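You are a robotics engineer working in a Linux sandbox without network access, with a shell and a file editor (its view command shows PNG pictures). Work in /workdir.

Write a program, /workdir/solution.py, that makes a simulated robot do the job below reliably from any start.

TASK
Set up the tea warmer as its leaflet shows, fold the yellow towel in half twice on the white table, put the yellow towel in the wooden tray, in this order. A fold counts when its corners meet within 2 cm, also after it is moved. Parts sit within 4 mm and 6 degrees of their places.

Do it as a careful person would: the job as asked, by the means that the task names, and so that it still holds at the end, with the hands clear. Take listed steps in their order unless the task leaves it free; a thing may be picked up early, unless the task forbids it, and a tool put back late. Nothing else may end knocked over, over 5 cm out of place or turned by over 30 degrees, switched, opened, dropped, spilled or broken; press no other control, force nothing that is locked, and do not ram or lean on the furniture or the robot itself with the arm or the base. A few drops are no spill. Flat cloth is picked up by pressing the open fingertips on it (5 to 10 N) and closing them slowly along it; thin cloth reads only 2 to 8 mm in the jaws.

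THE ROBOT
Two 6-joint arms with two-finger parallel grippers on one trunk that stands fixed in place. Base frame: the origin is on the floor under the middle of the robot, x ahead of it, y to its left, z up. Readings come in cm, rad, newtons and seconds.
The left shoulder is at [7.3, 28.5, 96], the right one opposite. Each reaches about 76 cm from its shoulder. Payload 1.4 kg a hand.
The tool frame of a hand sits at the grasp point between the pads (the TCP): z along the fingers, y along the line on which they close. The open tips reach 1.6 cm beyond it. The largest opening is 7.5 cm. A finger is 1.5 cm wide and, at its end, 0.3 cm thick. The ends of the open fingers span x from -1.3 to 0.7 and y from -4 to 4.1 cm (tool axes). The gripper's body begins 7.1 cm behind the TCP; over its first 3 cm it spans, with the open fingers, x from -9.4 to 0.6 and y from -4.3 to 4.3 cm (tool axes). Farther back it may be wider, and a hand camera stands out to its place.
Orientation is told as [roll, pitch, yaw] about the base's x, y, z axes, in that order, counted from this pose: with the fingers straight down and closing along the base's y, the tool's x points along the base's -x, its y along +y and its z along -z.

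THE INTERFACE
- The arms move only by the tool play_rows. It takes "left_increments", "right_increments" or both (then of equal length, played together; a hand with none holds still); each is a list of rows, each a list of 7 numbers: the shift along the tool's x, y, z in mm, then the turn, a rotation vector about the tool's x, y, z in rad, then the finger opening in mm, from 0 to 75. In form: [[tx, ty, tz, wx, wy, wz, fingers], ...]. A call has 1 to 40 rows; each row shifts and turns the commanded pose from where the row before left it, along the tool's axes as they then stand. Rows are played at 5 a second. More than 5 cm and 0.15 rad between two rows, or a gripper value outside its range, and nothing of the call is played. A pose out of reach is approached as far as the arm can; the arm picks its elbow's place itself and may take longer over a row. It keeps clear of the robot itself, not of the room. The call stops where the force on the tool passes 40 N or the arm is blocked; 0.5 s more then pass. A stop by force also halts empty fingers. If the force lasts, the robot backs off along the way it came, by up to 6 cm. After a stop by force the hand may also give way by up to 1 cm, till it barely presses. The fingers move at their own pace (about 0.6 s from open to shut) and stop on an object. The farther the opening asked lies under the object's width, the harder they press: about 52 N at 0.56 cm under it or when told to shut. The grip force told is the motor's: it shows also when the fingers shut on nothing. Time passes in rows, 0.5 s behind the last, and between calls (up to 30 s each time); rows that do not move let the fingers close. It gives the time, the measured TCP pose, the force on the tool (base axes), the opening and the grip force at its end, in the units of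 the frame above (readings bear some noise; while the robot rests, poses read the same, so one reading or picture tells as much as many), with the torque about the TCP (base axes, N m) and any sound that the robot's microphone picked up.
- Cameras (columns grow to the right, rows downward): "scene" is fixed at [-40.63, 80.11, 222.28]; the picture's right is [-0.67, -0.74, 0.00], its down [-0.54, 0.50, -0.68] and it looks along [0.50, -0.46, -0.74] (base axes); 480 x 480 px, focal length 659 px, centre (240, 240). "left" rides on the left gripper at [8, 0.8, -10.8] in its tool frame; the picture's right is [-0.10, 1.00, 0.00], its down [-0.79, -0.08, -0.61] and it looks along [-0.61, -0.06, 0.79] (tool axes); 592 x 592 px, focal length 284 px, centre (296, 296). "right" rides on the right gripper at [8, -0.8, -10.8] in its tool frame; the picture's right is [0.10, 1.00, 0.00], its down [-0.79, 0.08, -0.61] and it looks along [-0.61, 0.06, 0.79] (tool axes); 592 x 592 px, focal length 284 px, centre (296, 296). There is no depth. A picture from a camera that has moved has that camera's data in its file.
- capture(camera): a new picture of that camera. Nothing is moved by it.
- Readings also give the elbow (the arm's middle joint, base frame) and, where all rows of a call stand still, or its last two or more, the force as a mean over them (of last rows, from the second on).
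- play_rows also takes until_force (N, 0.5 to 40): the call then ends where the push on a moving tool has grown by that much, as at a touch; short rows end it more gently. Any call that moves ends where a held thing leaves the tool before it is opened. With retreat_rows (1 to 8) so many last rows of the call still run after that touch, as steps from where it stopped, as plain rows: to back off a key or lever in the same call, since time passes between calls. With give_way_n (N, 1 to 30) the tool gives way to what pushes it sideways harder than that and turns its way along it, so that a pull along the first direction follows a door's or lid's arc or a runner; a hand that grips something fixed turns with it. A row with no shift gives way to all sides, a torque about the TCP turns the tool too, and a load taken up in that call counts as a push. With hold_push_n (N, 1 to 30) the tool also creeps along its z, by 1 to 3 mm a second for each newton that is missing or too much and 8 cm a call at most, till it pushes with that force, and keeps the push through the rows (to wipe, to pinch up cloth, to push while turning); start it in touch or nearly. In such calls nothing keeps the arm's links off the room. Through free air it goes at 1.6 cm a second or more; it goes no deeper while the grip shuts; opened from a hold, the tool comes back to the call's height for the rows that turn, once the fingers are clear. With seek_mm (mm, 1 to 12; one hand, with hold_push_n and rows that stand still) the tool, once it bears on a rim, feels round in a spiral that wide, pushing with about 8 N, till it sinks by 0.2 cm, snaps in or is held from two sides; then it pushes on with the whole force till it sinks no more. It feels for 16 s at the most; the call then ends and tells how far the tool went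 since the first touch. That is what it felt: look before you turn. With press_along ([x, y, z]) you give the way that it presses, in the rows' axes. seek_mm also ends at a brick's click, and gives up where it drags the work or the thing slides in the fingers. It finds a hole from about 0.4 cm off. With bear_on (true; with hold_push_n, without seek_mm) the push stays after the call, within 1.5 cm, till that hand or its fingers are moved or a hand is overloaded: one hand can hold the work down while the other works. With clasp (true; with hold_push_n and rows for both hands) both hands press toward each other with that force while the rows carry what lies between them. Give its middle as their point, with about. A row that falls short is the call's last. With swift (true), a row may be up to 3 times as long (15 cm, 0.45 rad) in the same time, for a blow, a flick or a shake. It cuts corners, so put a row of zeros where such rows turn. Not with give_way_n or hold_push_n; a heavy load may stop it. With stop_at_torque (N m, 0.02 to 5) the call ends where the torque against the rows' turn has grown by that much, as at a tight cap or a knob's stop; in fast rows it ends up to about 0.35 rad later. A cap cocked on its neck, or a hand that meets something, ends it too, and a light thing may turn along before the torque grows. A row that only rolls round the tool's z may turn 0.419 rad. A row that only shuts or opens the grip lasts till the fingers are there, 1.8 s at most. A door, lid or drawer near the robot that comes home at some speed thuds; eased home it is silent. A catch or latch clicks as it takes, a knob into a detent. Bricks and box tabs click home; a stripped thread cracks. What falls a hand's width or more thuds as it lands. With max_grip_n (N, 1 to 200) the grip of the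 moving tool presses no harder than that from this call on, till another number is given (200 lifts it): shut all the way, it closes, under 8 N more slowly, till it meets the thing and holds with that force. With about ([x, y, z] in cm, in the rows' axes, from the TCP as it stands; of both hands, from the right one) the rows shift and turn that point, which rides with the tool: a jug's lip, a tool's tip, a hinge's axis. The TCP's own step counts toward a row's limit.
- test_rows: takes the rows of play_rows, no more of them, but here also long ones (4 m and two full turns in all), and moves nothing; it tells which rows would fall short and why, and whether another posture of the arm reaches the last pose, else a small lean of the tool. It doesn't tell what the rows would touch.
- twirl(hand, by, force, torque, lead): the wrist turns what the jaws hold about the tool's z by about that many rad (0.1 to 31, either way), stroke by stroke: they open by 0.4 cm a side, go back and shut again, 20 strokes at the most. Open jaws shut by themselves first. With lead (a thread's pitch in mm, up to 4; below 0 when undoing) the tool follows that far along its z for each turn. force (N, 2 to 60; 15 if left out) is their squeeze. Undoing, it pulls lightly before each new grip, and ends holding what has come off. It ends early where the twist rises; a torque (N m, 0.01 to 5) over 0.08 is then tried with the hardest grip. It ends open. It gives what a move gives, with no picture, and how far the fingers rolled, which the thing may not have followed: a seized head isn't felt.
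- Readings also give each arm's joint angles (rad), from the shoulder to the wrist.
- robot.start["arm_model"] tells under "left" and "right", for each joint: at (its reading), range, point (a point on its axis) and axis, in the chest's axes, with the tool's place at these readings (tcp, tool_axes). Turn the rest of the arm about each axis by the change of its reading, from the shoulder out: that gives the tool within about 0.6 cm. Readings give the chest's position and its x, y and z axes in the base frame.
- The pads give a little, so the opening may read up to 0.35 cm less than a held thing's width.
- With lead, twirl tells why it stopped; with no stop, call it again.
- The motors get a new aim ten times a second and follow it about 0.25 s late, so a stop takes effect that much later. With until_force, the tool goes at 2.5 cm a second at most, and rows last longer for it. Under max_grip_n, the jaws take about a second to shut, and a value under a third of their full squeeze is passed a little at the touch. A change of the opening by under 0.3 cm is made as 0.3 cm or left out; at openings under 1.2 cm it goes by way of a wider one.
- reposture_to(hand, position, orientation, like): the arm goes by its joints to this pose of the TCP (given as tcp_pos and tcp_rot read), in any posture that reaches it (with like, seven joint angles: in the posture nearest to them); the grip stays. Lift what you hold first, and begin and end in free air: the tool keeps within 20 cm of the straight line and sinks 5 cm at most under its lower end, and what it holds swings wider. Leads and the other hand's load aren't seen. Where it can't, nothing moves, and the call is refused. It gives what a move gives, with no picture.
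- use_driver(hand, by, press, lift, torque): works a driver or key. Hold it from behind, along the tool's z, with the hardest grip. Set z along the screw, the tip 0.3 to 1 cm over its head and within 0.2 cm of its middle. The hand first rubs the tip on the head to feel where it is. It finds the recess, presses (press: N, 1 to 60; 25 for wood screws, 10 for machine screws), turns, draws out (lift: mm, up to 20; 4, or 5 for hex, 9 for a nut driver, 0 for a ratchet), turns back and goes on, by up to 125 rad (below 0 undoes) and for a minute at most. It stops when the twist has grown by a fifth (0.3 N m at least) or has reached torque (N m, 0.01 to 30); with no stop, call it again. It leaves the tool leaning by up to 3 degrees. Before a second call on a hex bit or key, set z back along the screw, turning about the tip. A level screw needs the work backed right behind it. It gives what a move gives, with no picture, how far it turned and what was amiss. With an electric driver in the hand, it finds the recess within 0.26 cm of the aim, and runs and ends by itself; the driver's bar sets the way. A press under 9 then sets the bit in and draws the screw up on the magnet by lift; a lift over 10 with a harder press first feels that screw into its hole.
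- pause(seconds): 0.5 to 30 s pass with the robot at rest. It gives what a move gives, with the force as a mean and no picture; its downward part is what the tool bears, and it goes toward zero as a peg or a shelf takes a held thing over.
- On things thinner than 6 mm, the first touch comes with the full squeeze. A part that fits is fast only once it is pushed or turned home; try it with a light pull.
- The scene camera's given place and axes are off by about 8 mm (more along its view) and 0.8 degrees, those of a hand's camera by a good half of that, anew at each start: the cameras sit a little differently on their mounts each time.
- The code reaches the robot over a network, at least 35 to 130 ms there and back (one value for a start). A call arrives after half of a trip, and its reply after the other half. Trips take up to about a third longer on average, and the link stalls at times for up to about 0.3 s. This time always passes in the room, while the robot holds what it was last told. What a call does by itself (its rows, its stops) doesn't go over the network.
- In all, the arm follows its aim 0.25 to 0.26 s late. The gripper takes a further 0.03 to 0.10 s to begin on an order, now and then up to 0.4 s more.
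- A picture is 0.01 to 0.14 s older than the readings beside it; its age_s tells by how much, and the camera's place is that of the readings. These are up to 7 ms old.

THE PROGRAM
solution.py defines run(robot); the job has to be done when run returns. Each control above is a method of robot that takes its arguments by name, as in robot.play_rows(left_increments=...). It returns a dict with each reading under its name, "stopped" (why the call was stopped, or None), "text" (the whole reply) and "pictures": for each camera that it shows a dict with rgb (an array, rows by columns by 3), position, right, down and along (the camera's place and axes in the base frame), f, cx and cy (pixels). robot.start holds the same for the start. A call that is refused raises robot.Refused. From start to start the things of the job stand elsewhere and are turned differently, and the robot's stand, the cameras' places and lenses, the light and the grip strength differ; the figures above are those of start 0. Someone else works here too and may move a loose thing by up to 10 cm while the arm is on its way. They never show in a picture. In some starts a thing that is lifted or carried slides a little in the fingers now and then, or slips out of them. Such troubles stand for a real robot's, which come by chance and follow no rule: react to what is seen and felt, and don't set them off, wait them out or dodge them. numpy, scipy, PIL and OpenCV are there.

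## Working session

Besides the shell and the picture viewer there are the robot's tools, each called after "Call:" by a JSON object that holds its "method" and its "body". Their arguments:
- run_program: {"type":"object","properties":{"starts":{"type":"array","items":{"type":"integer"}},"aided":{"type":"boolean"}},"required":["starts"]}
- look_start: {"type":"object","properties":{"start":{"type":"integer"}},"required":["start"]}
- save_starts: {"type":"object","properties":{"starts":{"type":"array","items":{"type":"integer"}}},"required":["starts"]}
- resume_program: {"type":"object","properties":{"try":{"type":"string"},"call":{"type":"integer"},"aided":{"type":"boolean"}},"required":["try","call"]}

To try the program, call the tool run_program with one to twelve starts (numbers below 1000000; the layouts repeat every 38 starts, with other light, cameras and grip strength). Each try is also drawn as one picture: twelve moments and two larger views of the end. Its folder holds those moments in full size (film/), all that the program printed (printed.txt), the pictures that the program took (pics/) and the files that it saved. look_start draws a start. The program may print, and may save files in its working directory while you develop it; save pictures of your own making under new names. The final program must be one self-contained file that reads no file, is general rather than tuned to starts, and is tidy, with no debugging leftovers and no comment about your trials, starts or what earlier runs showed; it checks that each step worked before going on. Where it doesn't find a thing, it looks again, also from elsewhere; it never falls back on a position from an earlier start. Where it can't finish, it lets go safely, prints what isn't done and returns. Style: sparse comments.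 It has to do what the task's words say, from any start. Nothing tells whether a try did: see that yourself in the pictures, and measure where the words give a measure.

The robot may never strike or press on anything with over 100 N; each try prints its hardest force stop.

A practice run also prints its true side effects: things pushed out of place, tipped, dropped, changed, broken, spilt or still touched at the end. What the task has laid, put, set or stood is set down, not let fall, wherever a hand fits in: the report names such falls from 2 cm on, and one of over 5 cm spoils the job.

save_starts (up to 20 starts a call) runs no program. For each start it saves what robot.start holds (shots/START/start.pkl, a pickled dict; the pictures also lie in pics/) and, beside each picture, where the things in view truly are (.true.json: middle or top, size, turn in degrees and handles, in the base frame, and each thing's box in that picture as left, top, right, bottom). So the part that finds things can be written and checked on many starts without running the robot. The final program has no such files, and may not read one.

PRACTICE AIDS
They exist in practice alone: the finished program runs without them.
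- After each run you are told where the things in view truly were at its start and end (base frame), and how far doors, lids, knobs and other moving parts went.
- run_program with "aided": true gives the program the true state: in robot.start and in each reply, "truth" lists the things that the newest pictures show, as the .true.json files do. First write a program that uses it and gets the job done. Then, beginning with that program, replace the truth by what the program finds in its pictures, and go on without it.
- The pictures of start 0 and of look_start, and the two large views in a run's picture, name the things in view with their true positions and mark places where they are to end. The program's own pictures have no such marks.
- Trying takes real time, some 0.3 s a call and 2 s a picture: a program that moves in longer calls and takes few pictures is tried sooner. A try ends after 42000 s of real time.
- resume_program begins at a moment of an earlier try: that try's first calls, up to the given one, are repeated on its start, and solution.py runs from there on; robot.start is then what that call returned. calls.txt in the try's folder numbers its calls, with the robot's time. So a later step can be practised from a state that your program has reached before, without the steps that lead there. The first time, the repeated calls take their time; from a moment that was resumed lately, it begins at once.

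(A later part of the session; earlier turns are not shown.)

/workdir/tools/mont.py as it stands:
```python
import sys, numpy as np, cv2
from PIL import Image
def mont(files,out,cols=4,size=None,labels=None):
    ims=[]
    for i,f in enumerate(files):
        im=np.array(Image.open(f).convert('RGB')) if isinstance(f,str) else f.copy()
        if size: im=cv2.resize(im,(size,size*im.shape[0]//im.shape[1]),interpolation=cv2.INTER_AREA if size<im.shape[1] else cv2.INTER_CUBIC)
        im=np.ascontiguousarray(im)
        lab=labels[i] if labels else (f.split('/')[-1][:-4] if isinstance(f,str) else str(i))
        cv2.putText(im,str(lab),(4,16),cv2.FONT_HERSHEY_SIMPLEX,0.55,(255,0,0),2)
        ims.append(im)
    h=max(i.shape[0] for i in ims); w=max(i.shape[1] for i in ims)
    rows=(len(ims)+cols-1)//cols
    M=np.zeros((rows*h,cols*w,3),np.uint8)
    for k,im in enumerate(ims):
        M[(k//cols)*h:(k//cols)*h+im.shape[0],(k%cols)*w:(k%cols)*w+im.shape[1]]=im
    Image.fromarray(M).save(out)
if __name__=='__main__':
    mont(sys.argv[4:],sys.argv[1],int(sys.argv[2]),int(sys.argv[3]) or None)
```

```bash
cd /workdir && python - <<'E'
import pickle, numpy as np
np.set_printoptions(precision=2, suppress=True, linewidth=220)
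d=pickle.load(open('runs/010_start8/data.pkl','rb'))
prev=None
for tag,c,p,f,q in d:
    if prev is not None: print(f'{tag:6s}',c, 'moved',p-prev[0],'err',p-prev[0]-c,'F',f,'dq',np.degrees(q-prev[1]))
    prev=p,q
E
```

```text
still  [0 0 0] moved [-0.01  0.    0.  ] err [-0.01  0.    0.  ] F [ 0.4 -0.5 -0.1] dq [0. 0. 0. 0. 0. 0.]
still  [0 0 0] moved [ 0.    0.01 -0.01] err [ 0.    0.01 -0.01] F [0.5 0.6 0.6] dq [0. 0. 0. 0. 0. 0.]
step   [0.1 0.  0. ] moved [ 0.12 -0.04  0.06] err [ 0.02 -0.04  0.06] F [-1.8 -0.7  0.1] dq [ 0.    0.29 -0.57  0.29  0.    0.  ]
step   [0.1 0.  0. ] moved [0.14 0.03 0.02] err [0.04 0.03 0.02] F [-2.   0.8  0.8] dq [ 0.    0.34 -0.74  0.17  0.    0.  ]
step   [0.1 0.  0. ] moved [ 0.15 -0.03  0.09] err [ 0.05 -0.03  0.09] F [-1.  -1.2 -0.5] dq [ 0.    0.57 -1.09  0.52  0.    0.  ]
step   [0.1 0.  0. ] moved [ 0.04 -0.03 -0.02] err [-0.06 -0.03 -0.02] F [-0.9  0.5  0.1] dq [-0.11  0.11 -0.11  0.11  0.    0.  ]
step   [0.1 0.  0. ] moved [ 0.15 -0.05 -0.03] err [ 0.05 -0.05 -0.03] F [-1.3  0.4 -0.6] dq [ 0.    0.4  -0.8   0.29  0.   -0.11]
step   [0.1 0.  0. ] moved [ 0.07  0.06 -0.02] err [-0.03  0.06 -0.02] F [-1.9  0.1 -0.8] dq [ 0.11  0.29 -0.57  0.23  0.    0.11]
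step   [-0.1  0.   0. ] moved [-0.04 -0.04 -0.05] err [ 0.06 -0.04 -0.05] F [-0.6  0.6  0.6] dq [-0.11  0.    0.29 -0.11  0.   -0.11]
step   [-0.1  0.   0. ] moved [-0.02 -0.05  0.  ] err [ 0.08 -0.05  0.  ] F [2.2 0.6 0.4] dq [-0.11 -0.11  0.11  0.    0.    0.  ]
step   [-0.1  0.   0. ] moved [-0.25  0.01 -0.37] err [-0.15  0.01 -0.37] F [ 0.8 -0.4  0.1] dq [ 0.11 -0.17  1.09 -0.4   0.    0.  ]
step   [-0.1  0.   0. ] moved [-0.02  0.01  0.01] err [0.08 0.01 0.01] F [ 1.1 -0.3 -0.2] dq [0. 0. 0. 0. 0. 0.]
step   [-0.1  0.   0. ] moved [-0.13  0.01 -0.01] err [-0.03  0.01 -0.01] F [ 2.6 -0.5  1.7] dq [ 0.   -0.4   0.69 -0.29  0.    0.  ]
step   [-0.1  0.   0. ] moved [-0.15  0.   -0.03] err [-0.05  0.   -0.03] F [3.9 0.1 1. ] dq [ 0.   -0.4   0.8  -0.34  0.    0.  ]
step   [0.  0.1 0. ] moved [0.12 0.17 0.12] err [0.12 0.07 0.12] F [ 4.  -0.1  1. ] dq [ 0.11  0.11 -0.4   0.    0.    0.11]
step   [0.  0.1 0. ] moved [-0.01 -0.04 -0.04] err [-0.01 -0.14 -0.04] F [ 0.   0.3 -0.6] dq [0. 0. 0. 0. 0. 0.]
step   [0.  0.1 0. ] moved [-0.04  0.11 -0.02] err [-0.04  0.01 -0.02] F [0.4 0.1 0.3] dq [ 0.06 -0.11  0.34 -0.06  0.    0.06]
step   [0.  0.1 0. ] moved [-0.07  0.14 -0.09] err [-0.07  0.04 -0.09] F [ 0.6 -0.6 -0.3] dq [ 0.23 -0.11  0.29 -0.11  0.11  0.11]
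step   [0.  0.1 0. ] moved [-0.01  0.13  0.  ] err [-0.01  0.03  0.  ] F [ 0.  -0.4  0.2] dq [0.11 0.   0.   0.   0.   0.23]
step   [0.  0.1 0. ] moved [-0.01  0.02  0.03] err [-0.01 -0.08  0.03] F [ 0.5  1.2 -0.8] dq [0.06 0.   0.   0.   0.   0.  ]
step   [ 0.  -0.1  0. ] moved [ 0.   -0.15  0.04] err [ 0.   -0.05  0.04] F [-4.   0.6 -0.9] dq [-0.17 -0.11  0.    0.    0.   -0.11]
step   [ 0.  -0.1  0. ] moved [-0.01  0.07  0.03] err [-0.01  0.17  0.03] F [ 0.5 -0.3  0. ] dq [0.11 0.   0.   0.   0.   0.  ]
step   [ 0.  -0.1  0. ] moved [-0.01 -0.08 -0.01] err [-0.01  0.02 -0.01] F [ 0.1 -0.5 -0.4] dq [-0.11  0.    0.    0.    0.    0.  ]
step   [ 0.  -0.1  0. ] moved [0.12 0.05 0.2 ] err [0.12 0.15 0.2 ] F [-3.5  0.1 -0.8] dq [ 0.    0.11 -0.52  0.29  0.    0.  ]
step   [ 0.  -0.1  0. ] moved [ 0.06 -0.21  0.08] err [ 0.06 -0.11  0.08] F [-0.6  1.7 -0.3] dq [-0.23  0.   -0.17  0.    0.   -0.11]
step   [ 0.  -0.1  0. ] moved [-0.04 -0.05 -0.02] err [-0.04  0.05 -0.02] F [ 0.6 -0.6  0.2] dq [ 0.   -0.11  0.17  0.    0.   -0.11]
step   [0.  0.  0.1] moved [-0.04 -0.05 -0.04] err [-0.04 -0.05 -0.14] F [ 0.8  0.4 -0.7] dq [-0.06  0.    0.11  0.    0.    0.  ]
step   [0.  0.  0.1] moved [-0.05  0.02  0.  ] err [-0.05  0.02 -0.1 ] F [ 0.3 -0.2  0.4] dq [0.   0.   0.   0.11 0.   0.  ]
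step   [0.  0.  0.1] moved [ 0.    0.   -0.01] err [ 0.    0.   -0.11] F [1.6 0.  0.8] dq [0. 0. 0. 0. 0. 0.]
step   [0.  0.  0.1] moved [-0.04 -0.05  0.12] err [-0.04 -0.05  0.02] F [ 0.6 -0.1  0.1] dq [ 0.    0.   -0.29  0.52  0.    0.  ]
step   [0.  0.  0.1] moved [0. 0. 0.] err [ 0.   0.  -0.1] F [-0.5  0.1 -1.2] dq [0. 0. 0. 0. 0. 0.]
step   [0.  0.  0.1] moved [0.02 0.04 0.04] err [ 0.02  0.04 -0.06] F [-0.2  0.6  0.2] dq [ 0.    0.   -0.11  0.    0.    0.  ]
step   [ 0.   0.  -0.1] moved [ 0.   -0.03  0.01] err [ 0.   -0.03  0.11] F [ 0.   0.2 -0.5] dq [0. 0. 0. 0. 0. 0.]
step   [ 0.   0.  -0.1] moved [ 0.02 -0.01 -0.02] err [ 0.02 -0.01  0.08] F [0.5 0.6 0.2] dq [ 0.    0.    0.   -0.11  0.    0.  ]
step   [ 0.   0.  -0.1] moved [ 0.02  0.02 -0.05] err [0.02 0.02 0.05] F [ 1.3  0.3 -0.5] dq [ 0.    0.    0.11 -0.11  0.    0.  ]
step   [ 0.   0.  -0.1] moved [-0.09  0.01 -0.14] err [-0.09  0.01 -0.04] F [ 1.6  0.9 -0.5] dq [ 0.   -0.06  0.57 -0.29  0.    0.  ]
step   [ 0.   0.  -0.1] moved [0. 0. 0.] err [0.  0.  0.1] F [ 0.5  0.6 -0.3] dq [0. 0. 0. 0. 0. 0.]
step   [ 0.   0.  -0.1] moved [ 0.    0.   -0.13] err [ 0.    0.   -0.03] F [ 0.4 -0.3  0.5] dq [ 0.    0.    0.23 -0.29  0.    0.  ]
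wait   [ 0.03 -0.03  0.13] moved [0. 0. 0.] err [-0.03  0.03 -0.13] F [0.4 0.3 0.3] dq [0. 0. 0. 0. 0. 0.]
wait   [ 0.02 -0.11  0.07] moved [ 0.08 -0.06  0.21] err [0.06 0.05 0.14] F [0.4 0.1 0.5] dq [-0.11  0.   -0.4   0.17  0.   -0.06]
wait   [ 0.26  0.19 -0.14] moved [0.39 0.06 0.29] err [ 0.13 -0.13  0.43] F [-2.1 -0.8  0. ] dq [ 0.11  0.57 -1.6   0.52  0.    0.06]
wait   [-0.25 -0.12  0.01] moved [-0.36 -0.14 -0.54] err [-0.11 -0.02 -0.55] F [ 1.  -0.4 -0.2] dq [-0.11 -0.17  1.49 -0.63  0.   -0.06]
wait   [-0.47 -0.04 -0.25] moved [-0.55 -0.08 -0.34] err [-0.08 -0.04 -0.09] F [1.5 0.3 0. ] dq [-0.11 -1.6   3.61 -1.89  0.   -0.11]
wait   [-0.15 -0.11 -0.06] moved [-0.11  0.   -0.01] err [0.04 0.11 0.05] F [ 1.4 -0.1 -0.9] dq [ 0.   -0.4   0.69 -0.17  0.    0.  ]
wait   [ 0.08  0.21 -0.03] moved [0.04 0.12 0.03] err [-0.04 -0.09  0.06] F [-1.   0.2 -0.5] dq [ 0.11  0.06 -0.11  0.    0.    0.  ]
wait   [ 0.27 -0.13  0.07] moved [0.48 0.   0.54] err [0.21 0.13 0.47] F [-1.2 -0.6 -0.8] dq [ 0.    0.4  -1.89  0.69  0.    0.  ]
dither [ 0.18  0.02 -0.15] moved [ 0.07 -0.04 -0.58] err [-0.11 -0.06 -0.43] F [ 0.9 -0.7  0. ] dq [ 0.    1.03 -0.63  0.11  0.    0.  ]
dither [-0.18 -0.09  0.04] moved [-0.19 -0.31  0.37] err [-0.01 -0.22  0.33] F [-0.4 -0.7 -0.4] dq [-0.29 -0.8   0.74  0.   -0.11 -0.29]
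dither [-0.2  -0.04 -0.03] moved [-0.13  0.04  0.03] err [0.07 0.08 0.06] F [ 0.9 -0.5 -0.3] dq [ 0.   -0.63  0.97 -0.63  0.    0.11]
dither [0.11 0.04 0.07] moved [0.11 0.12 0.02] err [ 0.    0.08 -0.05] F [-0.6 -1.1 -0.8] dq [ 0.11  0.52 -0.97  0.63  0.    0.06]
dither [-0.13 -0.03  0.16] moved [-0.25 -0.08 -0.04] err [-0.12 -0.05 -0.2 ] F [-1.2 -0.3 -0.1] dq [-0.11 -0.69  1.26 -0.52  0.   -0.06]
dither [ 0.3  -0.25  0.3 ] moved [ 0.33 -0.25  0.48] err [0.03 0.   0.18] F [-1.1  0.3  0.3] dq [-0.23  0.69 -2.41  1.38 -0.11 -0.34]
dither [0.27 0.16 0.05] moved [ 0.16  0.22 -0.3 ] err [-0.11  0.06 -0.35] F [-0.5  0.7 -0.3] dq [ 0.23  1.2  -1.49  0.8   0.11  0.34]
dither [-0.06  0.29  0.39] moved [-0.06  0.23  0.44] err [ 0.   -0.06  0.05] F [ 0.1  0.1 -0.8] dq [ 0.17 -0.4  -0.29  0.52  0.    0.17]
down   [0.36 0.26 0.07] moved [0.46 0.33 0.31] err [0.1  0.07 0.24] F [ 1.2 -0.5  0.7] dq [ 0.4   1.32 -2.98  1.49  0.    0.17]
down   [-0.24 -0.    0.13] moved [-0.27  0.06  0.08] err [-0.03  0.06 -0.05] F [0.8 0.  0.4] dq [ 0.11 -0.63  0.97 -0.06  0.    0.11]
down   [-0.26  0.08  0.09] moved [-0.24  0.05 -0.01] err [ 0.02 -0.03 -0.1 ] F [ 0.4 -0.3 -0.9] dq [ 0.   -0.69  1.09 -0.34  0.11  0.11]
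down   [ 0.14 -0.24 -0.13] moved [ 0.19 -0.2   0.14] err [0.05 0.04 0.27] F [-1.4 -0.5  0.2] dq [-0.23  0.23 -0.46  0.    0.   -0.23]
down   [-0.09 -0.23  0.35] moved [-0.02 -0.17  0.41] err [0.07 0.06 0.06] F [2.  0.1 0.7] dq [-0.17  0.   -0.92  0.92  0.   -0.17]
down   [-0.1   0.07 -0.05] moved [-0.18 -0.05 -0.3 ] err [-0.08 -0.12 -0.25] F [1.  0.  0.3] dq [ 0.   -0.52  1.38 -0.8  -0.11  0.  ]
down   [0.32 0.26 0.13] moved [0.32 0.25 0.26] err [ 0.   -0.01  0.13] F [ 0.5 -0.4  0.4] dq [ 0.17  1.2  -2.69  1.38  0.11  0.17]
down   [-0.44  0.01  0.14] moved [-0.43 -0.04 -0.24] err [ 0.01 -0.05 -0.38] F [1.8 0.5 0.4] dq [ 0.   -1.32  2.92 -1.26  0.    0.  ]
start  [0 0 0] moved [-21.58 -15.22  -2.76] err [-21.58 -15.22  -2.76] F [0.4 0.1 0.6] dq [-27.96 -39.3   67.49 -26.81  -9.34 -26.36]
still  [0 0 0] moved [0. 0. 0.] err [0. 0. 0.] F [-0.1 -0.3  1. ] dq [ 0.    0.    0.    0.    0.   -0.11]
still  [0 0 0] moved [-0.01  0.01 -0.01] err [-0.01  0.01 -0.01] F [-0.9  0.9 -0.3] dq [0. 0. 0. 0. 0. 0.]
step   [0.1 0.  0. ] moved [-0.01 -0.01 -0.02] err [-0.11 -0.01 -0.02] F [0.2 0.8 0.2] dq [0.   0.   0.   0.11 0.   0.  ]
step   [0.1 0.  0. ] moved [ 0.13 -0.07  0.01] err [ 0.03 -0.07  0.01] F [ 0.7 -0.4  0.2] dq [-0.11  0.29 -0.4   0.11  0.    0.  ]
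step   [0.1 0.  0. ] moved [ 0.04  0.1  -0.07] err [-0.06  0.1  -0.07] F [-0.1  1.  -0.3] dq [0.23 0.23 0.   0.   0.   0.11]
step   [0.1 0.  0. ] moved [0.14 0.03 0.04] err [0.04 0.03 0.04] F [-0.6 -0.1 -0.2] dq [ 0.17  0.11 -0.29  0.    0.    0.  ]
step   [0.1 0.  0. ] moved [0.2  0.   0.02] err [0.1  0.   0.02] F [-0.4  0.6  0.1] dq [ 0.11  0.17 -0.34  0.    0.    0.06]
step   [0.1 0.  0. ] moved [ 0.02  0.   -0.07] err [-0.08  0.   -0.07] F [-0.5 -0.2 -0.2] dq [ 0.    0.23 -0.06  0.    0.    0.  ]
step   [-0.1  0.   0. ] moved [-0.01  0.    0.02] err [0.09 0.   0.02] F [ 0.1 -0.3 -0.6] dq [0. 0. 0. 0. 0. 0.]
step   [-0.1  0.   0. ] moved [-0.07  0.01  0.  ] err [0.03 0.01 0.  ] F [ 1.6 -0.8  0.7] dq [ 0.   -0.11  0.06  0.06  0.    0.  ]
step   [-0.1  0.   0. ] moved [-0.1  -0.03 -0.08] err [ 0.   -0.03 -0.08] F [ 0.6  0.3 -0.4] dq [-0.11  0.11  0.11 -0.06  0.    0.  ]
step   [-0.1  0.   0. ] moved [-0.09 -0.01 -0.03] err [ 0.01 -0.01 -0.03] F [ 1.5 -1.3  0.1] dq [-0.11 -0.23  0.23  0.   -0.11 -0.06]
step   [-0.1  0.   0. ] moved [-0.05 -0.12  0.04] err [ 0.05 -0.12  0.04] F [ 0.6  0.1 -0.2] dq [-0.17 -0.11  0.06  0.    0.   -0.23]
step   [-0.1  0.   0. ] moved [-0.1   0.08  0.04] err [-0.    0.08  0.04] F [ 0.6 -0.7  0.3] dq [ 0.   -0.17  0.23  0.    0.    0.  ]
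step   [0.  0.1 0. ] moved [0.03 0.04 0.02] err [ 0.03 -0.06  0.02] F [ 1.  -0.7 -0.5] dq [ 0.   -0.11  0.    0.    0.    0.  ]
step   [0.  0.1 0. ] moved [-0.07  0.14  0.03] err [-0.07  0.04  0.03] F [ 0.9 -0.5  1. ] dq [ 0.17 -0.29  0.29  0.    0.    0.11]
step   [0.  0.1 0. ] moved [0.04 0.07 0.02] err [ 0.04 -0.03  0.02] F [ 0.6  0.3 -0.6] dq [0.23 0.   0.   0.   0.   0.17]
step   [0.  0.1 0. ] moved [-0.15  0.13 -0.13] err [-0.15  0.03 -0.13] F [-0.2 -0.1  0.9] dq [ 0.   -0.11  0.4  -0.11  0.    0.  ]
step   [0.  0.1 0. ] moved [0.   0.   0.01] err [ 0.   -0.1   0.01] F [ 0.6 -0.6  0. ] dq [0. 0. 0. 0. 0. 0.]
step   [0.  0.1 0. ] moved [ 0.03  0.11 -0.06] err [ 0.03  0.01 -0.06] F [ 0.1 -0.9 -0.2] dq [ 0.17  0.    0.11 -0.23  0.    0.23]
step   [ 0.  -0.1  0. ] moved [ 0.04 -0.01  0.01] err [0.04 0.09 0.01] F [-0.6 -0.3 -0.4] dq [0. 0. 0. 0. 0. 0.]
step   [ 0.  -0.1  0. ] moved [ 0.   -0.02  0.01] err [0.   0.08 0.01] F [ 0.6  0.4 -0.3] dq [-0.06  0.    0.   -0.06  0.    0.  ]
step   [ 0.  -0.1  0. ] moved [-0.06 -0.07  0.02] err [-0.06  0.03  0.02] F [-0.1 -0.2 -0.1] dq [-0.11  0.    0.    0.06  0.   -0.11]
step   [ 0.  -0.1  0. ] moved [0. 0. 0.] err [0.  0.1 0. ] F [-0.6  0.4  0.8] dq [0. 0. 0. 0. 0. 0.]
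step   [ 0.  -0.1  0. ] moved [-0.02 -0.05 -0.01] err [-0.02  0.05 -0.01] F [0.1 0.  0.6] dq [-0.11  0.    0.    0.    0.   -0.11]
step   [ 0.  -0.1  0. ] moved [-0.04 -0.1   0.  ] err [-0.04 -0.    0.  ] F [ 0.3  0.7 -0.2] dq [-0.11  0.   -0.11  0.11  0.   -0.06]
step   [0.  0.  0.1] moved [0.   0.   0.05] err [ 0.    0.   -0.05] F [-0.7  0.4 -1.1] dq [0.   0.   0.   0.11 0.   0.  ]
step   [0.  0.  0.1] moved [-0.02 -0.02  0.  ] err [-0.02 -0.02 -0.1 ] F [-0.4 -0.3  0.3] dq [-0.06  0.   -0.11  0.11  0.    0.  ]
step   [0.  0.  0.1] moved [-0.04 -0.04  0.08] err [-0.04 -0.04 -0.02] F [ 0.9 -0.6  0.4] dq [-0.11  0.   -0.06  0.29  0.   -0.23]
step   [0.  0.  0.1] moved [-0.03  0.03  0.02] err [-0.03  0.03 -0.08] F [ 0.2 -0.1 -0.1] dq [ 0.   -0.11 -0.11  0.11  0.    0.  ]
step   [0.  0.  0.1] moved [-0.03  0.06  0.16] err [-0.03  0.06  0.06] F [ 0.4 -0.6 -1.5] dq [ 0.11 -0.17 -0.11  0.4   0.    0.11]
step   [0.  0.  0.1] moved [ 0.09 -0.1   0.22] err [ 0.09 -0.1   0.12] F [ 0.1  0.  -0.5] dq [ 0.    0.   -0.57  0.46  0.    0.  ]
step   [ 0.   0.  -0.1] moved [ 0.04 -0.02  0.  ] err [ 0.04 -0.02  0.1 ] F [ 0.6 -0.1  1. ] dq [ 0.    0.    0.06 -0.11  0.    0.  ]
step   [ 0.   0.  -0.1] moved [ 0.09 -0.06 -0.01] err [ 0.09 -0.06  0.09] F [-0.2  0.7 -0.8] dq [-0.11  0.    0.   -0.34  0.   -0.11]
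step   [ 0.   0.  -0.1] moved [0. 0. 0.] err [0.  0.  0.1] F [ 0.9 -0.4 -0.2] dq [0. 0. 0. 0. 0. 0.]
step   [ 0.   0.  -0.1] moved [ 0.05 -0.04 -0.03] err [ 0.05 -0.04  0.07] F [-0.1  1.4  0.6] dq [ 0.    0.11  0.11 -0.23  0.    0.  ]
step   [ 0.   0.  -0.1] moved [-0.03  0.01 -0.1 ] err [-0.03  0.01  0.  ] F [0.1 0.6 0.2] dq [ 0.    0.    0.23 -0.29 -0.06  0.  ]
step   [ 0.   0.  -0.1] moved [ 0.   -0.01 -0.12] err [ 0.   -0.01 -0.02] F [0.  0.2 0.9] dq [ 0.    0.    0.29 -0.29  0.    0.  ]
wait   [ 0.03 -0.03  0.13] moved [ 0.05 -0.01  0.05] err [ 0.02  0.02 -0.08] F [ 0.2 -0.3  0.2] dq [ 0.    0.06 -0.29  0.17  0.    0.  ]
wait   [ 0.02 -0.11  0.07] moved [ 0.   -0.03 -0.03] err [-0.02  0.08 -0.1 ] F [-0.4  0.7 -0.7] dq [ 0.    0.23 -0.23  0.23  0.    0.  ]
wait   [ 0.26  0.19 -0.14] moved [ 0.13  0.08 -0.07] err [-0.13 -0.11  0.07] F [-1.5 -0.3 -0.5] dq [ 0.17  0.29 -0.11 -0.11  0.    0.23]
wait   [-0.25 -0.12  0.01] moved [-0.02 -0.09 -0.04] err [ 0.23  0.03 -0.05] F [ 0.4 -0.2  0.1] dq [-0.17  0.    0.   -0.11  0.   -0.11]
wait   [-0.47 -0.04 -0.25] moved [-0.67  0.1  -0.47] err [-0.2   0.14 -0.22] F [ 0.  -0.7 -0.1] dq [-0.4  -0.29  1.6  -0.69 -0.11 -0.4 ]
wait   [-0.15 -0.11 -0.06] moved [-0.09 -0.26  0.01] err [ 0.06 -0.15  0.07] F [-0.6 -0.1 -0.6] dq [-0.52  0.    0.    0.   -0.11 -0.4 ]
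wait   [ 0.08  0.21 -0.03] moved [ 0.11  0.12 -0.03] err [ 0.03 -0.09 -0.  ] F [ 0.4  0.3 -0.1] dq [ 0.29  0.    0.   -0.23  0.    0.11]
wait   [ 0.27 -0.13  0.07] moved [ 0.14 -0.07  0.15] err [-0.13  0.06  0.08] F [0.2 0.  0.7] dq [ 0.    0.   -0.4   0.23  0.    0.  ]
dither [ 0.18  0.02 -0.15] moved [ 0.28  0.04 -0.08] err [0.1  0.02 0.07] F [-0.1  0.   0.3] dq [ 0.34  0.52 -0.29 -0.29  0.    0.29]
dither [-0.18 -0.09  0.04] moved [-0.16 -0.02 -0.02] err [ 0.02  0.07 -0.06] F [-0.6  0.8 -0.4] dq [-0.23 -0.11  0.11  0.06 -0.11 -0.17]
dither [-0.2  -0.04 -0.03] moved [-0.28 -0.13  0.04] err [-0.08 -0.09  0.07] F [-0.1  0.6 -0.5] dq [-0.52 -0.4   0.52  0.   -0.06 -0.34]
dither [0.11 0.04 0.07] moved [ 0.1   0.19 -0.04] err [-0.01  0.15 -0.11] F [-0.8 -0.5  0.1] dq [ 0.4   0.    0.06 -0.06  0.06  0.34]
dither [-0.13 -0.03  0.16] moved [-0.17 -0.03  0.2 ] err [-0.04 -0.    0.04] F [-0.9  1.  -0.1] dq [-0.06 -0.52  0.    0.46  0.   -0.23]
dither [ 0.3  -0.25  0.3 ] moved [ 0.4  -0.3   0.41] err [ 0.1  -0.05  0.11] F [-0.3  0.6  0.2] dq [-0.23  0.4  -1.49  0.92 -0.06 -0.17]
dither [0.27 0.16 0.05] moved [0.42 0.   0.09] err [ 0.15 -0.16  0.04] F [ 0.1 -0.2  0.7] dq [ 0.4   0.52 -0.8   0.11  0.06  0.4 ]
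dither [-0.06  0.29  0.39] moved [-0.12  0.41  0.21] err [-0.06  0.12 -0.18] F [-0.9 -0.3  1.3] dq [ 0.52 -0.63  0.11  0.57  0.11  0.46]
down   [0.36 0.26 0.07] moved [0.42 0.22 0.3 ] err [ 0.06 -0.04  0.23] F [ 0.3 -0.3  0.5] dq [ 0.57  0.   -0.69  0.4   0.11  0.52]
down   [-0.24 -0.    0.13] moved [-0.25  0.05  0.19] err [-0.01  0.05  0.06] F [ 0.1 -1.   0.1] dq [-0.06 -0.57  0.29  0.29  0.   -0.11]
down   [-0.26  0.08  0.09] moved [-0.27  0.22  0.08] err [-0.01  0.14 -0.01] F [-0.4 -0.7  0.2] dq [ 0.06 -0.8   0.8   0.    0.    0.11]
down   [ 0.14 -0.24 -0.13] moved [ 0.25 -0.24 -0.08] err [ 0.11 -0.    0.05] F [-0.8  0.2  0.4] dq [-0.06  0.8  -0.8   0.11  0.   -0.11]
down   [-0.09 -0.23  0.35] moved [-0.17 -0.23  0.36] err [-0.08  0.    0.01] F [0.5 0.2 1.7] dq [-0.52 -0.52 -0.4   0.8   0.   -0.29]
down   [-0.1   0.07 -0.05] moved [-0.25 -0.07 -0.11] err [-0.15 -0.14 -0.06] F [ 0.6 -0.2  0. ] dq [-0.29 -0.17  0.63 -0.17  0.   -0.29]
down   [0.32 0.26 0.13] moved [0.38 0.17 0.22] err [ 0.06 -0.09  0.09] F [ 1.7 -1.3 -0.1] dq [ 0.46  0.17 -0.8   0.4   0.    0.4 ]
down   [-0.44  0.01  0.14] moved [-0.58  0.06  0.05] err [-0.14  0.05 -0.09] F [-1.6  1.   0.8] dq [-0.29 -0.97  1.15  0.    0.   -0.34]
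```

```bash
cd /workdir && ls view | head -50; ls runs; ls start0/pics; python - <<'E'
import json
t=json.load(open('shots/8/pics/000_scene.true.json'))
for x in (t if isinstance(t,list) else t.get('things',t)): print(x)
E
```

```text
a.png
b.png
m.png
scenes0.png
scenes1.png
scenes2.png
scenes3.png
002_start1
004_start17
005_start17
006_start17
007_start12
007_start2
007_start34
007_start8
008_start0
009_start8
010_start8
000_left.json
000_left.png
000_right.json
000_right.png
000_scene.json
000_scene.png
{'name': 'green tea warmer', 'centre': [59.0, -29.5, 76.5], 'size': [12.4, 12.4, 5.0], 'yaw': -45.0, 'tilt': 0, 'foot_top_z': [74.0, 79.0], 'box': [269, 236, 325, 288]}
{'name': 'tealight', 'centre': [46.9, -35.2, 74.8], 'size': [3.8, 3.8, 1.6], 'yaw': -94.0, 'tilt': 0, 'foot_top_z': [74.0, 75.6], 'box': [249, 289, 266, 306]}
{'name': 'cross grate', 'centre': [44.0, -43.0, 74.6], 'size': [13.2, 13.2, 1.2], 'yaw': -45.0, 'tilt': 0, 'foot_top_z': [74.0, 75.2], 'box': [230, 304, 290, 351]}
{'name': 'green teapot', 'centre': [59.1, -52.1, 78.4], 'size': [19.2, 11.2, 8.8], 'yaw': -179.0, 'tilt': 0, 'foot_top_z': [74.0, 82.8], 'box': [304, 295, 389, 354]}
{'name': 'ginger piece', 'centre': [39.8, -36.9, 74.8], 'size': [2.2, 2.2, 1.6], 'yaw': -99.0, 'tilt': 0, 'foot_top_z': [74.0, 75.6], 'box': [225, 307, 235, 318]}
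{'name': 'steel infuser', 'centre': [58.0, -40.5, 77.0], 'size': [6.4, 6.4, 6.0], 'yaw': -90.0, 'tilt': 0, 'foot_top_z': [74.0, 80.0], 'box': [300, 272, 331, 310]}
{'name': 'blooming tea ball', 'centre': [40.7, -27.6, 76.0], 'size': [3.2, 3.2, 3.2], 'yaw': -101.0, 'tilt': 0, 'foot_top_z': [74.4, 77.6], 'box': [211, 272, 226, 286]}
{'name': 'green teapot lid', 'centre': [41.6, -58.0, 75.9], 'size': [6.6, 6.6, 3.8], 'yaw': -88.0, 'tilt': 0, 'foot_top_z': [74.0, 77.8], 'box': [261, 369, 296, 398]}
{'name': 'yellow towel', 'centre': [56.5, -2.1, 74.1], 'corners': [[70.5, 16.4, 74.1], [40.4, 16.2, 74.2], [41.6, -20.0, 74.3], [71.7, -19.9, 74.1]], 'top_z': 74.3, 'own_corners': [[40.4, 16.2, 74.2], [41.6, -20.0, 74.3], [71.7, -19.9, 74.1], [70.5, 16.4, 74.1]], 'lies_open': 1.0, 'box': [195, 160, 326, 263]}
{'name': 'white table', 'top': [61.5, -13.0, 74.0], 'size': [106.0, 50.0], 'yaw': -90.0}
{'name': 'towel tray', 'top': [57.9, 28.1, 74.5], 'size': [25.8, 19.8], 'yaw': 2.0}
{'name': 'little dish', 'centre': [40.7, -27.6, 74.6], 'size': [6.0, 5.7, 1.1], 'yaw': -101.0, 'tilt': 0, 'foot_top_z': [74.0, 75.1], 'box': [205, 274, 232, 292]}
{'name': 'wooden tray', 'centre': [57.9, 28.1, 75.2], 'size': [27.0, 21.0, 2.5], 'yaw': 2.0, 'tilt': 0, 'foot_top_z': [74.0, 76.5], 'box': [154, 124, 264, 175]}
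```

View /workdir/start0/pics/000_scene.png

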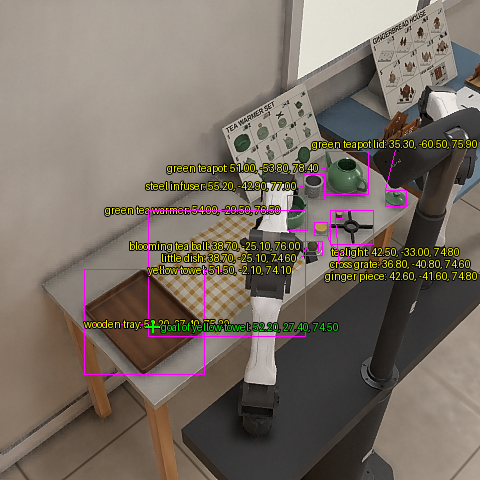

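```bash
cd /workdir && ls runs/002_start1 runs/002_start1/pics runs/004_start17/pics | head -70; cat runs/002_start1/calls.txt | head -30
```

```text
runs/002_start1:
pics

runs/002_start1/pics:
000_left.json
000_left.png
000_right.json
000_right.png
000_scene.json
000_scene.png

runs/004_start17/pics:
000_left.json
000_left.png
000_right.json
000_right.png
000_scene.json
000_scene.png
002_right.json
002_right.png
004_right.json
004_right.png
006_right.json
006_right.png
009_right.json
009_right.png
011_right.json
011_right.png
013_right.json
013_right.png
015_right.json
015_right.png
018_right.json
018_right.png
020_right.json
020_right.png
021_scene.json
021_scene.pngcat: runs/002_start1/calls.txt: No such file or directory
```

```bash
cd /workdir && python tools/mont.py view/m.png 3 400 runs/004_start17/pics/0{02,04,06,09,11,13,15,18,20}_right.png
```

```text
(no output)
```

View /workdir/view/m.png

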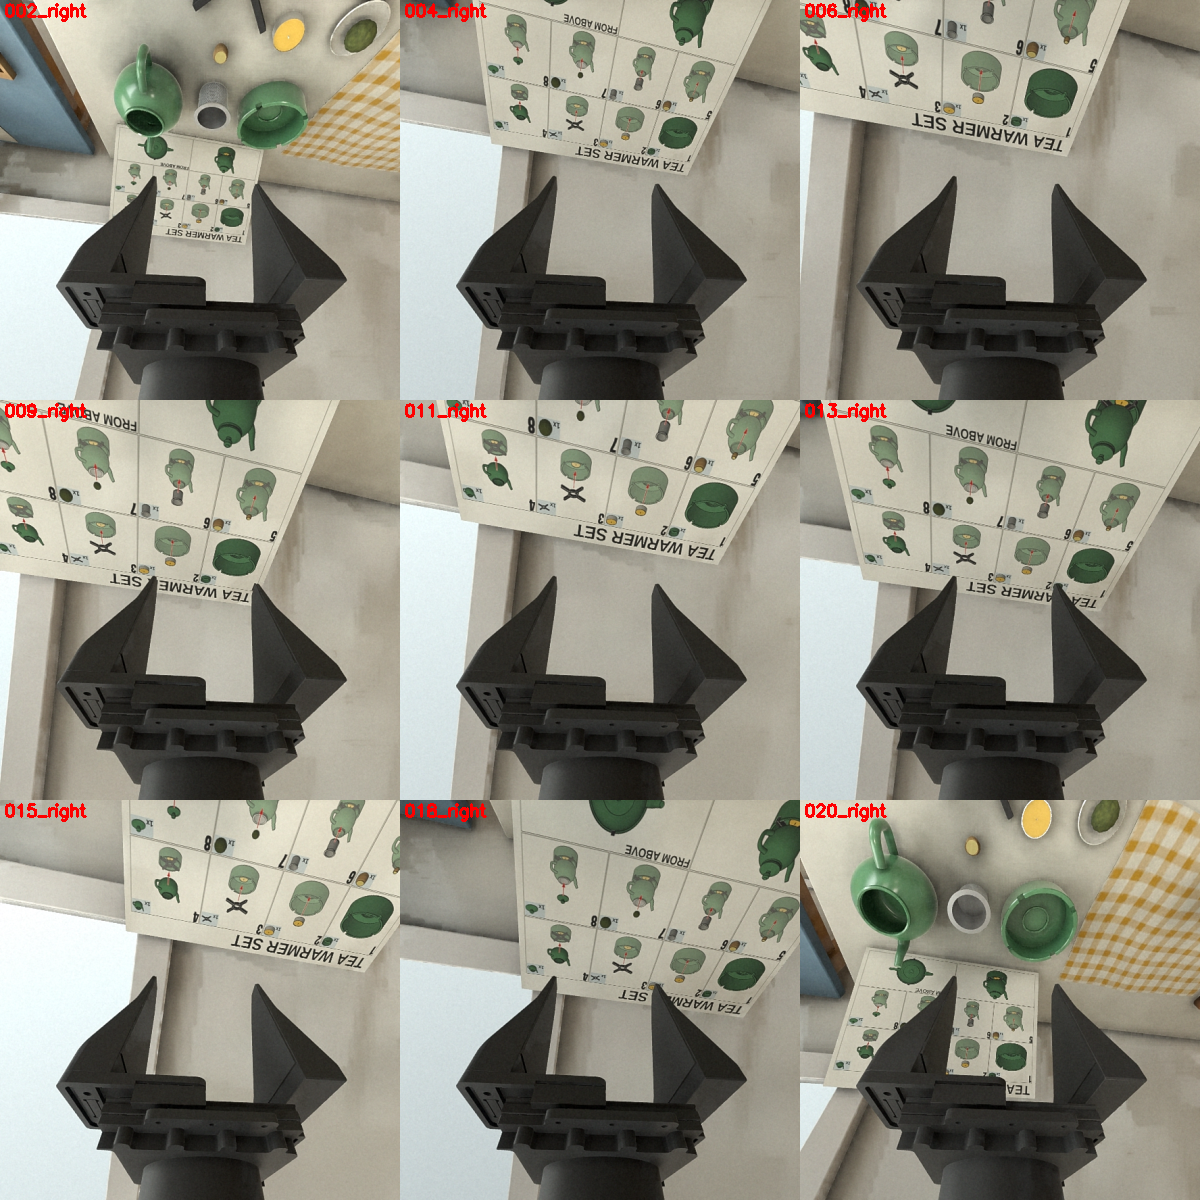

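```bash
cd /workdir && python - <<'E'
import cv2,numpy as np
a=cv2.imread('runs/004_start17/pics/002_right.png')[170:370,150:400]
b=cv2.imread('runs/004_start17/pics/018_right.png')[0:330,160:592]
c=cv2.imread('runs/004_start17/pics/004_right.png')[0:270,90:522]
f=lambda im,w: cv2.resize(im[::-1,::-1],None,fx=w/im.shape[1],fy=w/im.shape[1],interpolation=cv2.INTER_CUBIC)
A,B=f(a,700),f(b,760)
h=max(A.shape[0],B.shape[0]); pad=lambda im: np.pad(im,((0,h-im.shape[0]),(0,0),(0,0)))
cv2.imwrite('view/a.png',np.hstack([pad(A),pad(B)]))
E
```

```text
(no output)
```

View /workdir/view/a.png

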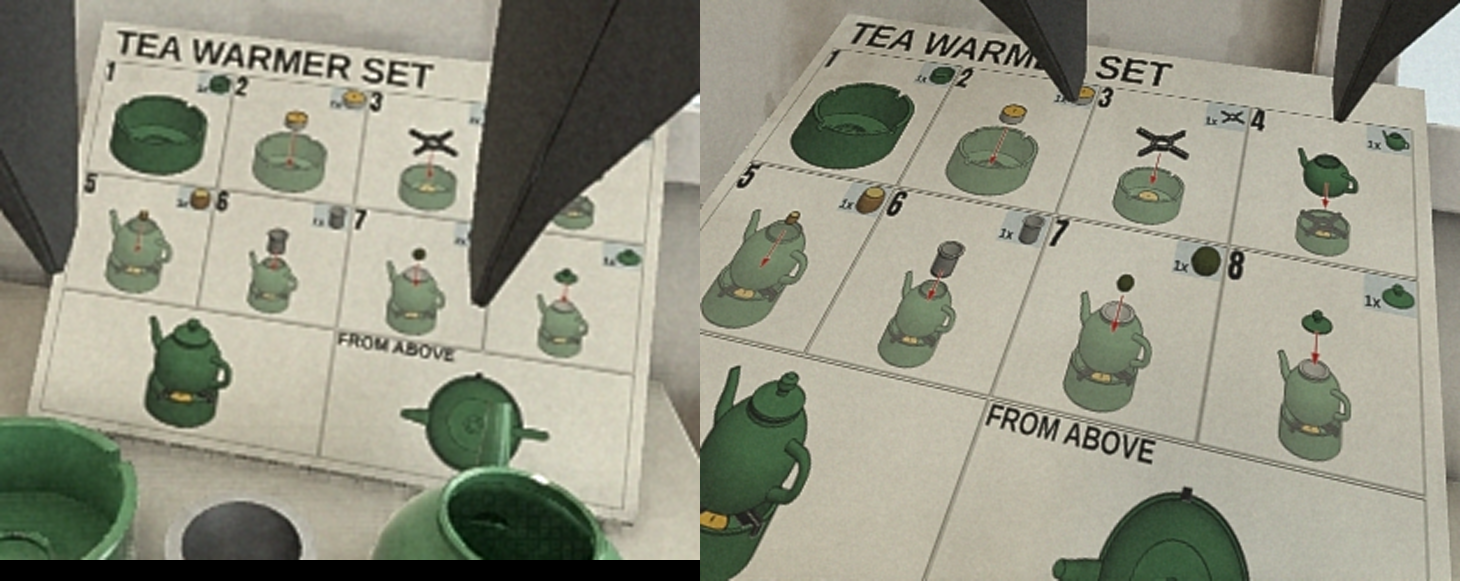

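```bash
cd /workdir && python - <<'E'
import json,glob
for s in range(38):
    T={}
    for f in glob.glob(f'shots/{s}/pics/000_*.true.json'):
        for x in json.load(open(f)): T[x['name']]=x
    g=lambda n: (T[n]['centre'][:2],T[n]['yaw']) if n in T else None
    print(s,g('green tea warmer'),g('cross grate'),g('green teapot'), T['white table']['top'][:2])
E
```

```text
Traceback (most recent call last):
  File "<stdin>", line 5, in <module>
TypeError: string indices must be integers, not 'str'
```

```bash
cd /workdir && python - <<'E'
import json,glob
for s in range(38):
    T={}
    for f in glob.glob(f'shots/{s}/pics/000_*.true.json'):
        t=json.load(open(f))
        for x in (t if isinstance(t,list) else t['things']): T[x['name']]=x
    g=lambda n: (T[n]['centre'][:2],T[n]['yaw']) if n in T else None
    print(s,g('green tea warmer'),g('cross grate'),g('green teapot'), T['white table']['top'][:2])
E
```

```text
0 ([54.0, -29.5], -45.0) ([36.8, -40.8], -44.0) ([51.0, -53.8], 178.0) [56.5, -13.0]
1 ([49.0, -24.5], -45.0) ([33.6, -41.2], -54.0) ([48.4, -49.0], -174.0) [51.5, -8.0]
2 ([54.0, -24.5], -45.0) ([37.0, -39.5], -41.0) ([51.7, -51.4], -172.0) [56.5, -8.0]
3 ([54.0, -14.5], -45.0) ([37.4, -28.3], -44.0) ([51.9, -40.8], -180.0) [56.5, 2.0]
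4 ([54.0, -14.5], -45.0) ([37.8, -30.6], -51.0) ([53.9, -37.0], 180.0) [56.5, 2.0]
5 ([49.0, -24.5], -45.0) ([33.9, -38.7], -53.0) ([48.0, -50.8], 167.0) [51.5, -8.0]
6 ([49.0, -29.5], -45.0) ([34.0, -43.0], -45.0) ([48.0, -51.3], -180.0) [51.5, -13.0]Traceback (most recent call last):
  File "<stdin>", line 8, in <module>
KeyError: 'white table'
```

```bash
cd /workdir && python - <<'E'
import json,glob
for s in range(7,38):
    T={}
    for f in glob.glob(f'shots/{s}/pics/000_*.true.json'):
        t=json.load(open(f))
        for x in (t if isinstance(t,list) else t['things']): T[x['name']]=x
    g=lambda n: (*T[n]['centre'][:2],T[n]['yaw']) if n in T else None
    print(s,g('green tea warmer'),g('cross grate'),g('green teapot'), T.get('white table',{}).get('top'))
E
```

```text
7 (54.0, -29.5, -45.0) (37.4, -41.7, -49.0) (53.9, -52.0, 180.0) None
8 (59.0, -29.5, -45.0) (44.0, -43.0, -45.0) (59.1, -52.1, -179.0) [61.5, -13.0, 74.0]
9 (49.0, -29.5, -45.0) (34.1, -46.3, -30.0) (46.8, -52.1, -175.0) [51.5, -13.0, 74.0]
10 (54.0, -34.5, -45.0) (37.8, -47.4, -47.0) (53.9, -57.0, 180.0) [56.5, -18.0, 74.0]
11 (44.0, -19.5, -45.0) (27.9, -30.7, -36.0) (43.2, -45.3, -175.0) [46.5, -3.0, 74.0]
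12 (44.0, -24.5, -45.0) (28.0, -36.6, -45.0) (41.5, -46.5, 179.0) [46.5, -8.0, 74.0]
13 (54.0, -19.5, -45.0) (38.3, -31.8, -50.0) (53.0, -46.6, -178.0) [56.5, -3.0, 74.0]
14 (59.0, -34.5, -45.0) (43.6, -50.5, -55.0) (58.9, -57.0, 180.0) [61.5, -18.0, 74.0]
15 (49.0, -19.5, -45.0) (33.7, -31.7, -54.0) (48.0, -44.7, 178.0) [51.5, -3.0, 74.0]
16 (54.0, -34.5, -45.0) (38.4, -45.5, -51.0) (53.9, -57.0, 180.0) [56.5, -18.0, 74.0]
17 (49.0, -24.5, -45.0) (31.8, -36.2, -49.0) (48.9, -47.0, 180.0) [51.5, -8.0, 74.0]
18 (54.0, -29.5, -45.0) (38.2, -42.5, -43.0) (53.9, -52.0, 180.0) [56.5, -13.0, 74.0]
19 (49.0, -24.5, -45.0) (32.6, -38.3, -41.0) (48.9, -47.0, 180.0) [51.5, -8.0, 74.0]
20 (49.0, -24.5, -45.0) (33.1, -36.5, -46.0) (48.5, -47.7, 175.0) [51.5, -8.0, 74.0]
21 (44.0, -34.5, -45.0) (28.5, -45.0, -45.0) (43.1, -58.6, 177.0) [46.5, -18.0, 74.0]
22 (54.0, -19.5, -45.0) (39.0, -33.0, -45.0) (51.4, -41.4, -178.0) [56.5, -3.0, 74.0]
23 (49.0, -34.5, -45.0) (33.1, -49.4, -54.0) (48.3, -56.3, -178.0) [51.5, -18.0, 74.0]
24 (54.0, -24.5, -45.0) (38.0, -37.1, -47.0) (52.9, -51.2, -175.0) None
25 (49.0, -19.5, -45.0) (32.4, -32.1, -38.0) (48.9, -42.0, 180.0) [51.5, -3.0, 74.0]
26 (56.6, -32.8, -90.0) (37.5, -50.4, -46.0) (53.9, -57.0, 180.0) [56.5, -18.0, 74.0]
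27 (49.0, -19.5, -45.0) (32.0, -32.7, -44.0) (48.9, -42.0, 180.0) [51.5, -3.0, 74.0]
28 (52.1, -23.1, -2.0) (33.0, -36.8, -38.0) (48.8, -46.8, -179.0) [51.5, -8.0, 74.0]
29 (54.0, -29.5, -45.0) (37.3, -46.4, -50.0) (53.1, -51.0, -179.0) None
30 (49.0, -19.5, -45.0) (32.4, -33.0, -41.0) (47.8, -41.3, 179.0) [51.5, -3.0, 74.0]
31 (44.0, -19.5, -45.0) (28.5, -32.4, -34.0) (44.0, -42.6, 178.0) [46.5, -3.0, 74.0]
32 (59.0, -29.5, -45.0) (44.0, -43.0, -45.0) (57.7, -51.6, -180.0) [61.5, -13.0, 74.0]
33 (44.0, -19.5, -45.0) (27.5, -31.6, -39.0) (43.9, -43.6, -179.0) [46.5, -3.0, 74.0]
34 (59.0, -14.5, -45.0) (43.4, -26.0, -40.0) (58.9, -37.0, 180.0) [61.5, 2.0, 74.0]
35 (54.0, -24.5, -45.0) (38.3, -36.2, -37.0) (53.9, -47.0, 180.0) [56.5, -8.0, 74.0]
36 (49.0, -24.5, -45.0) (32.0, -41.7, -48.0) (51.9, -51.5, 82.0) [51.5, -8.0, 74.0]
37 (49.0, -24.5, -45.0) (33.4, -37.1, -43.0) (47.8, -51.9, 175.0) [51.5, -8.0, 74.0]
```

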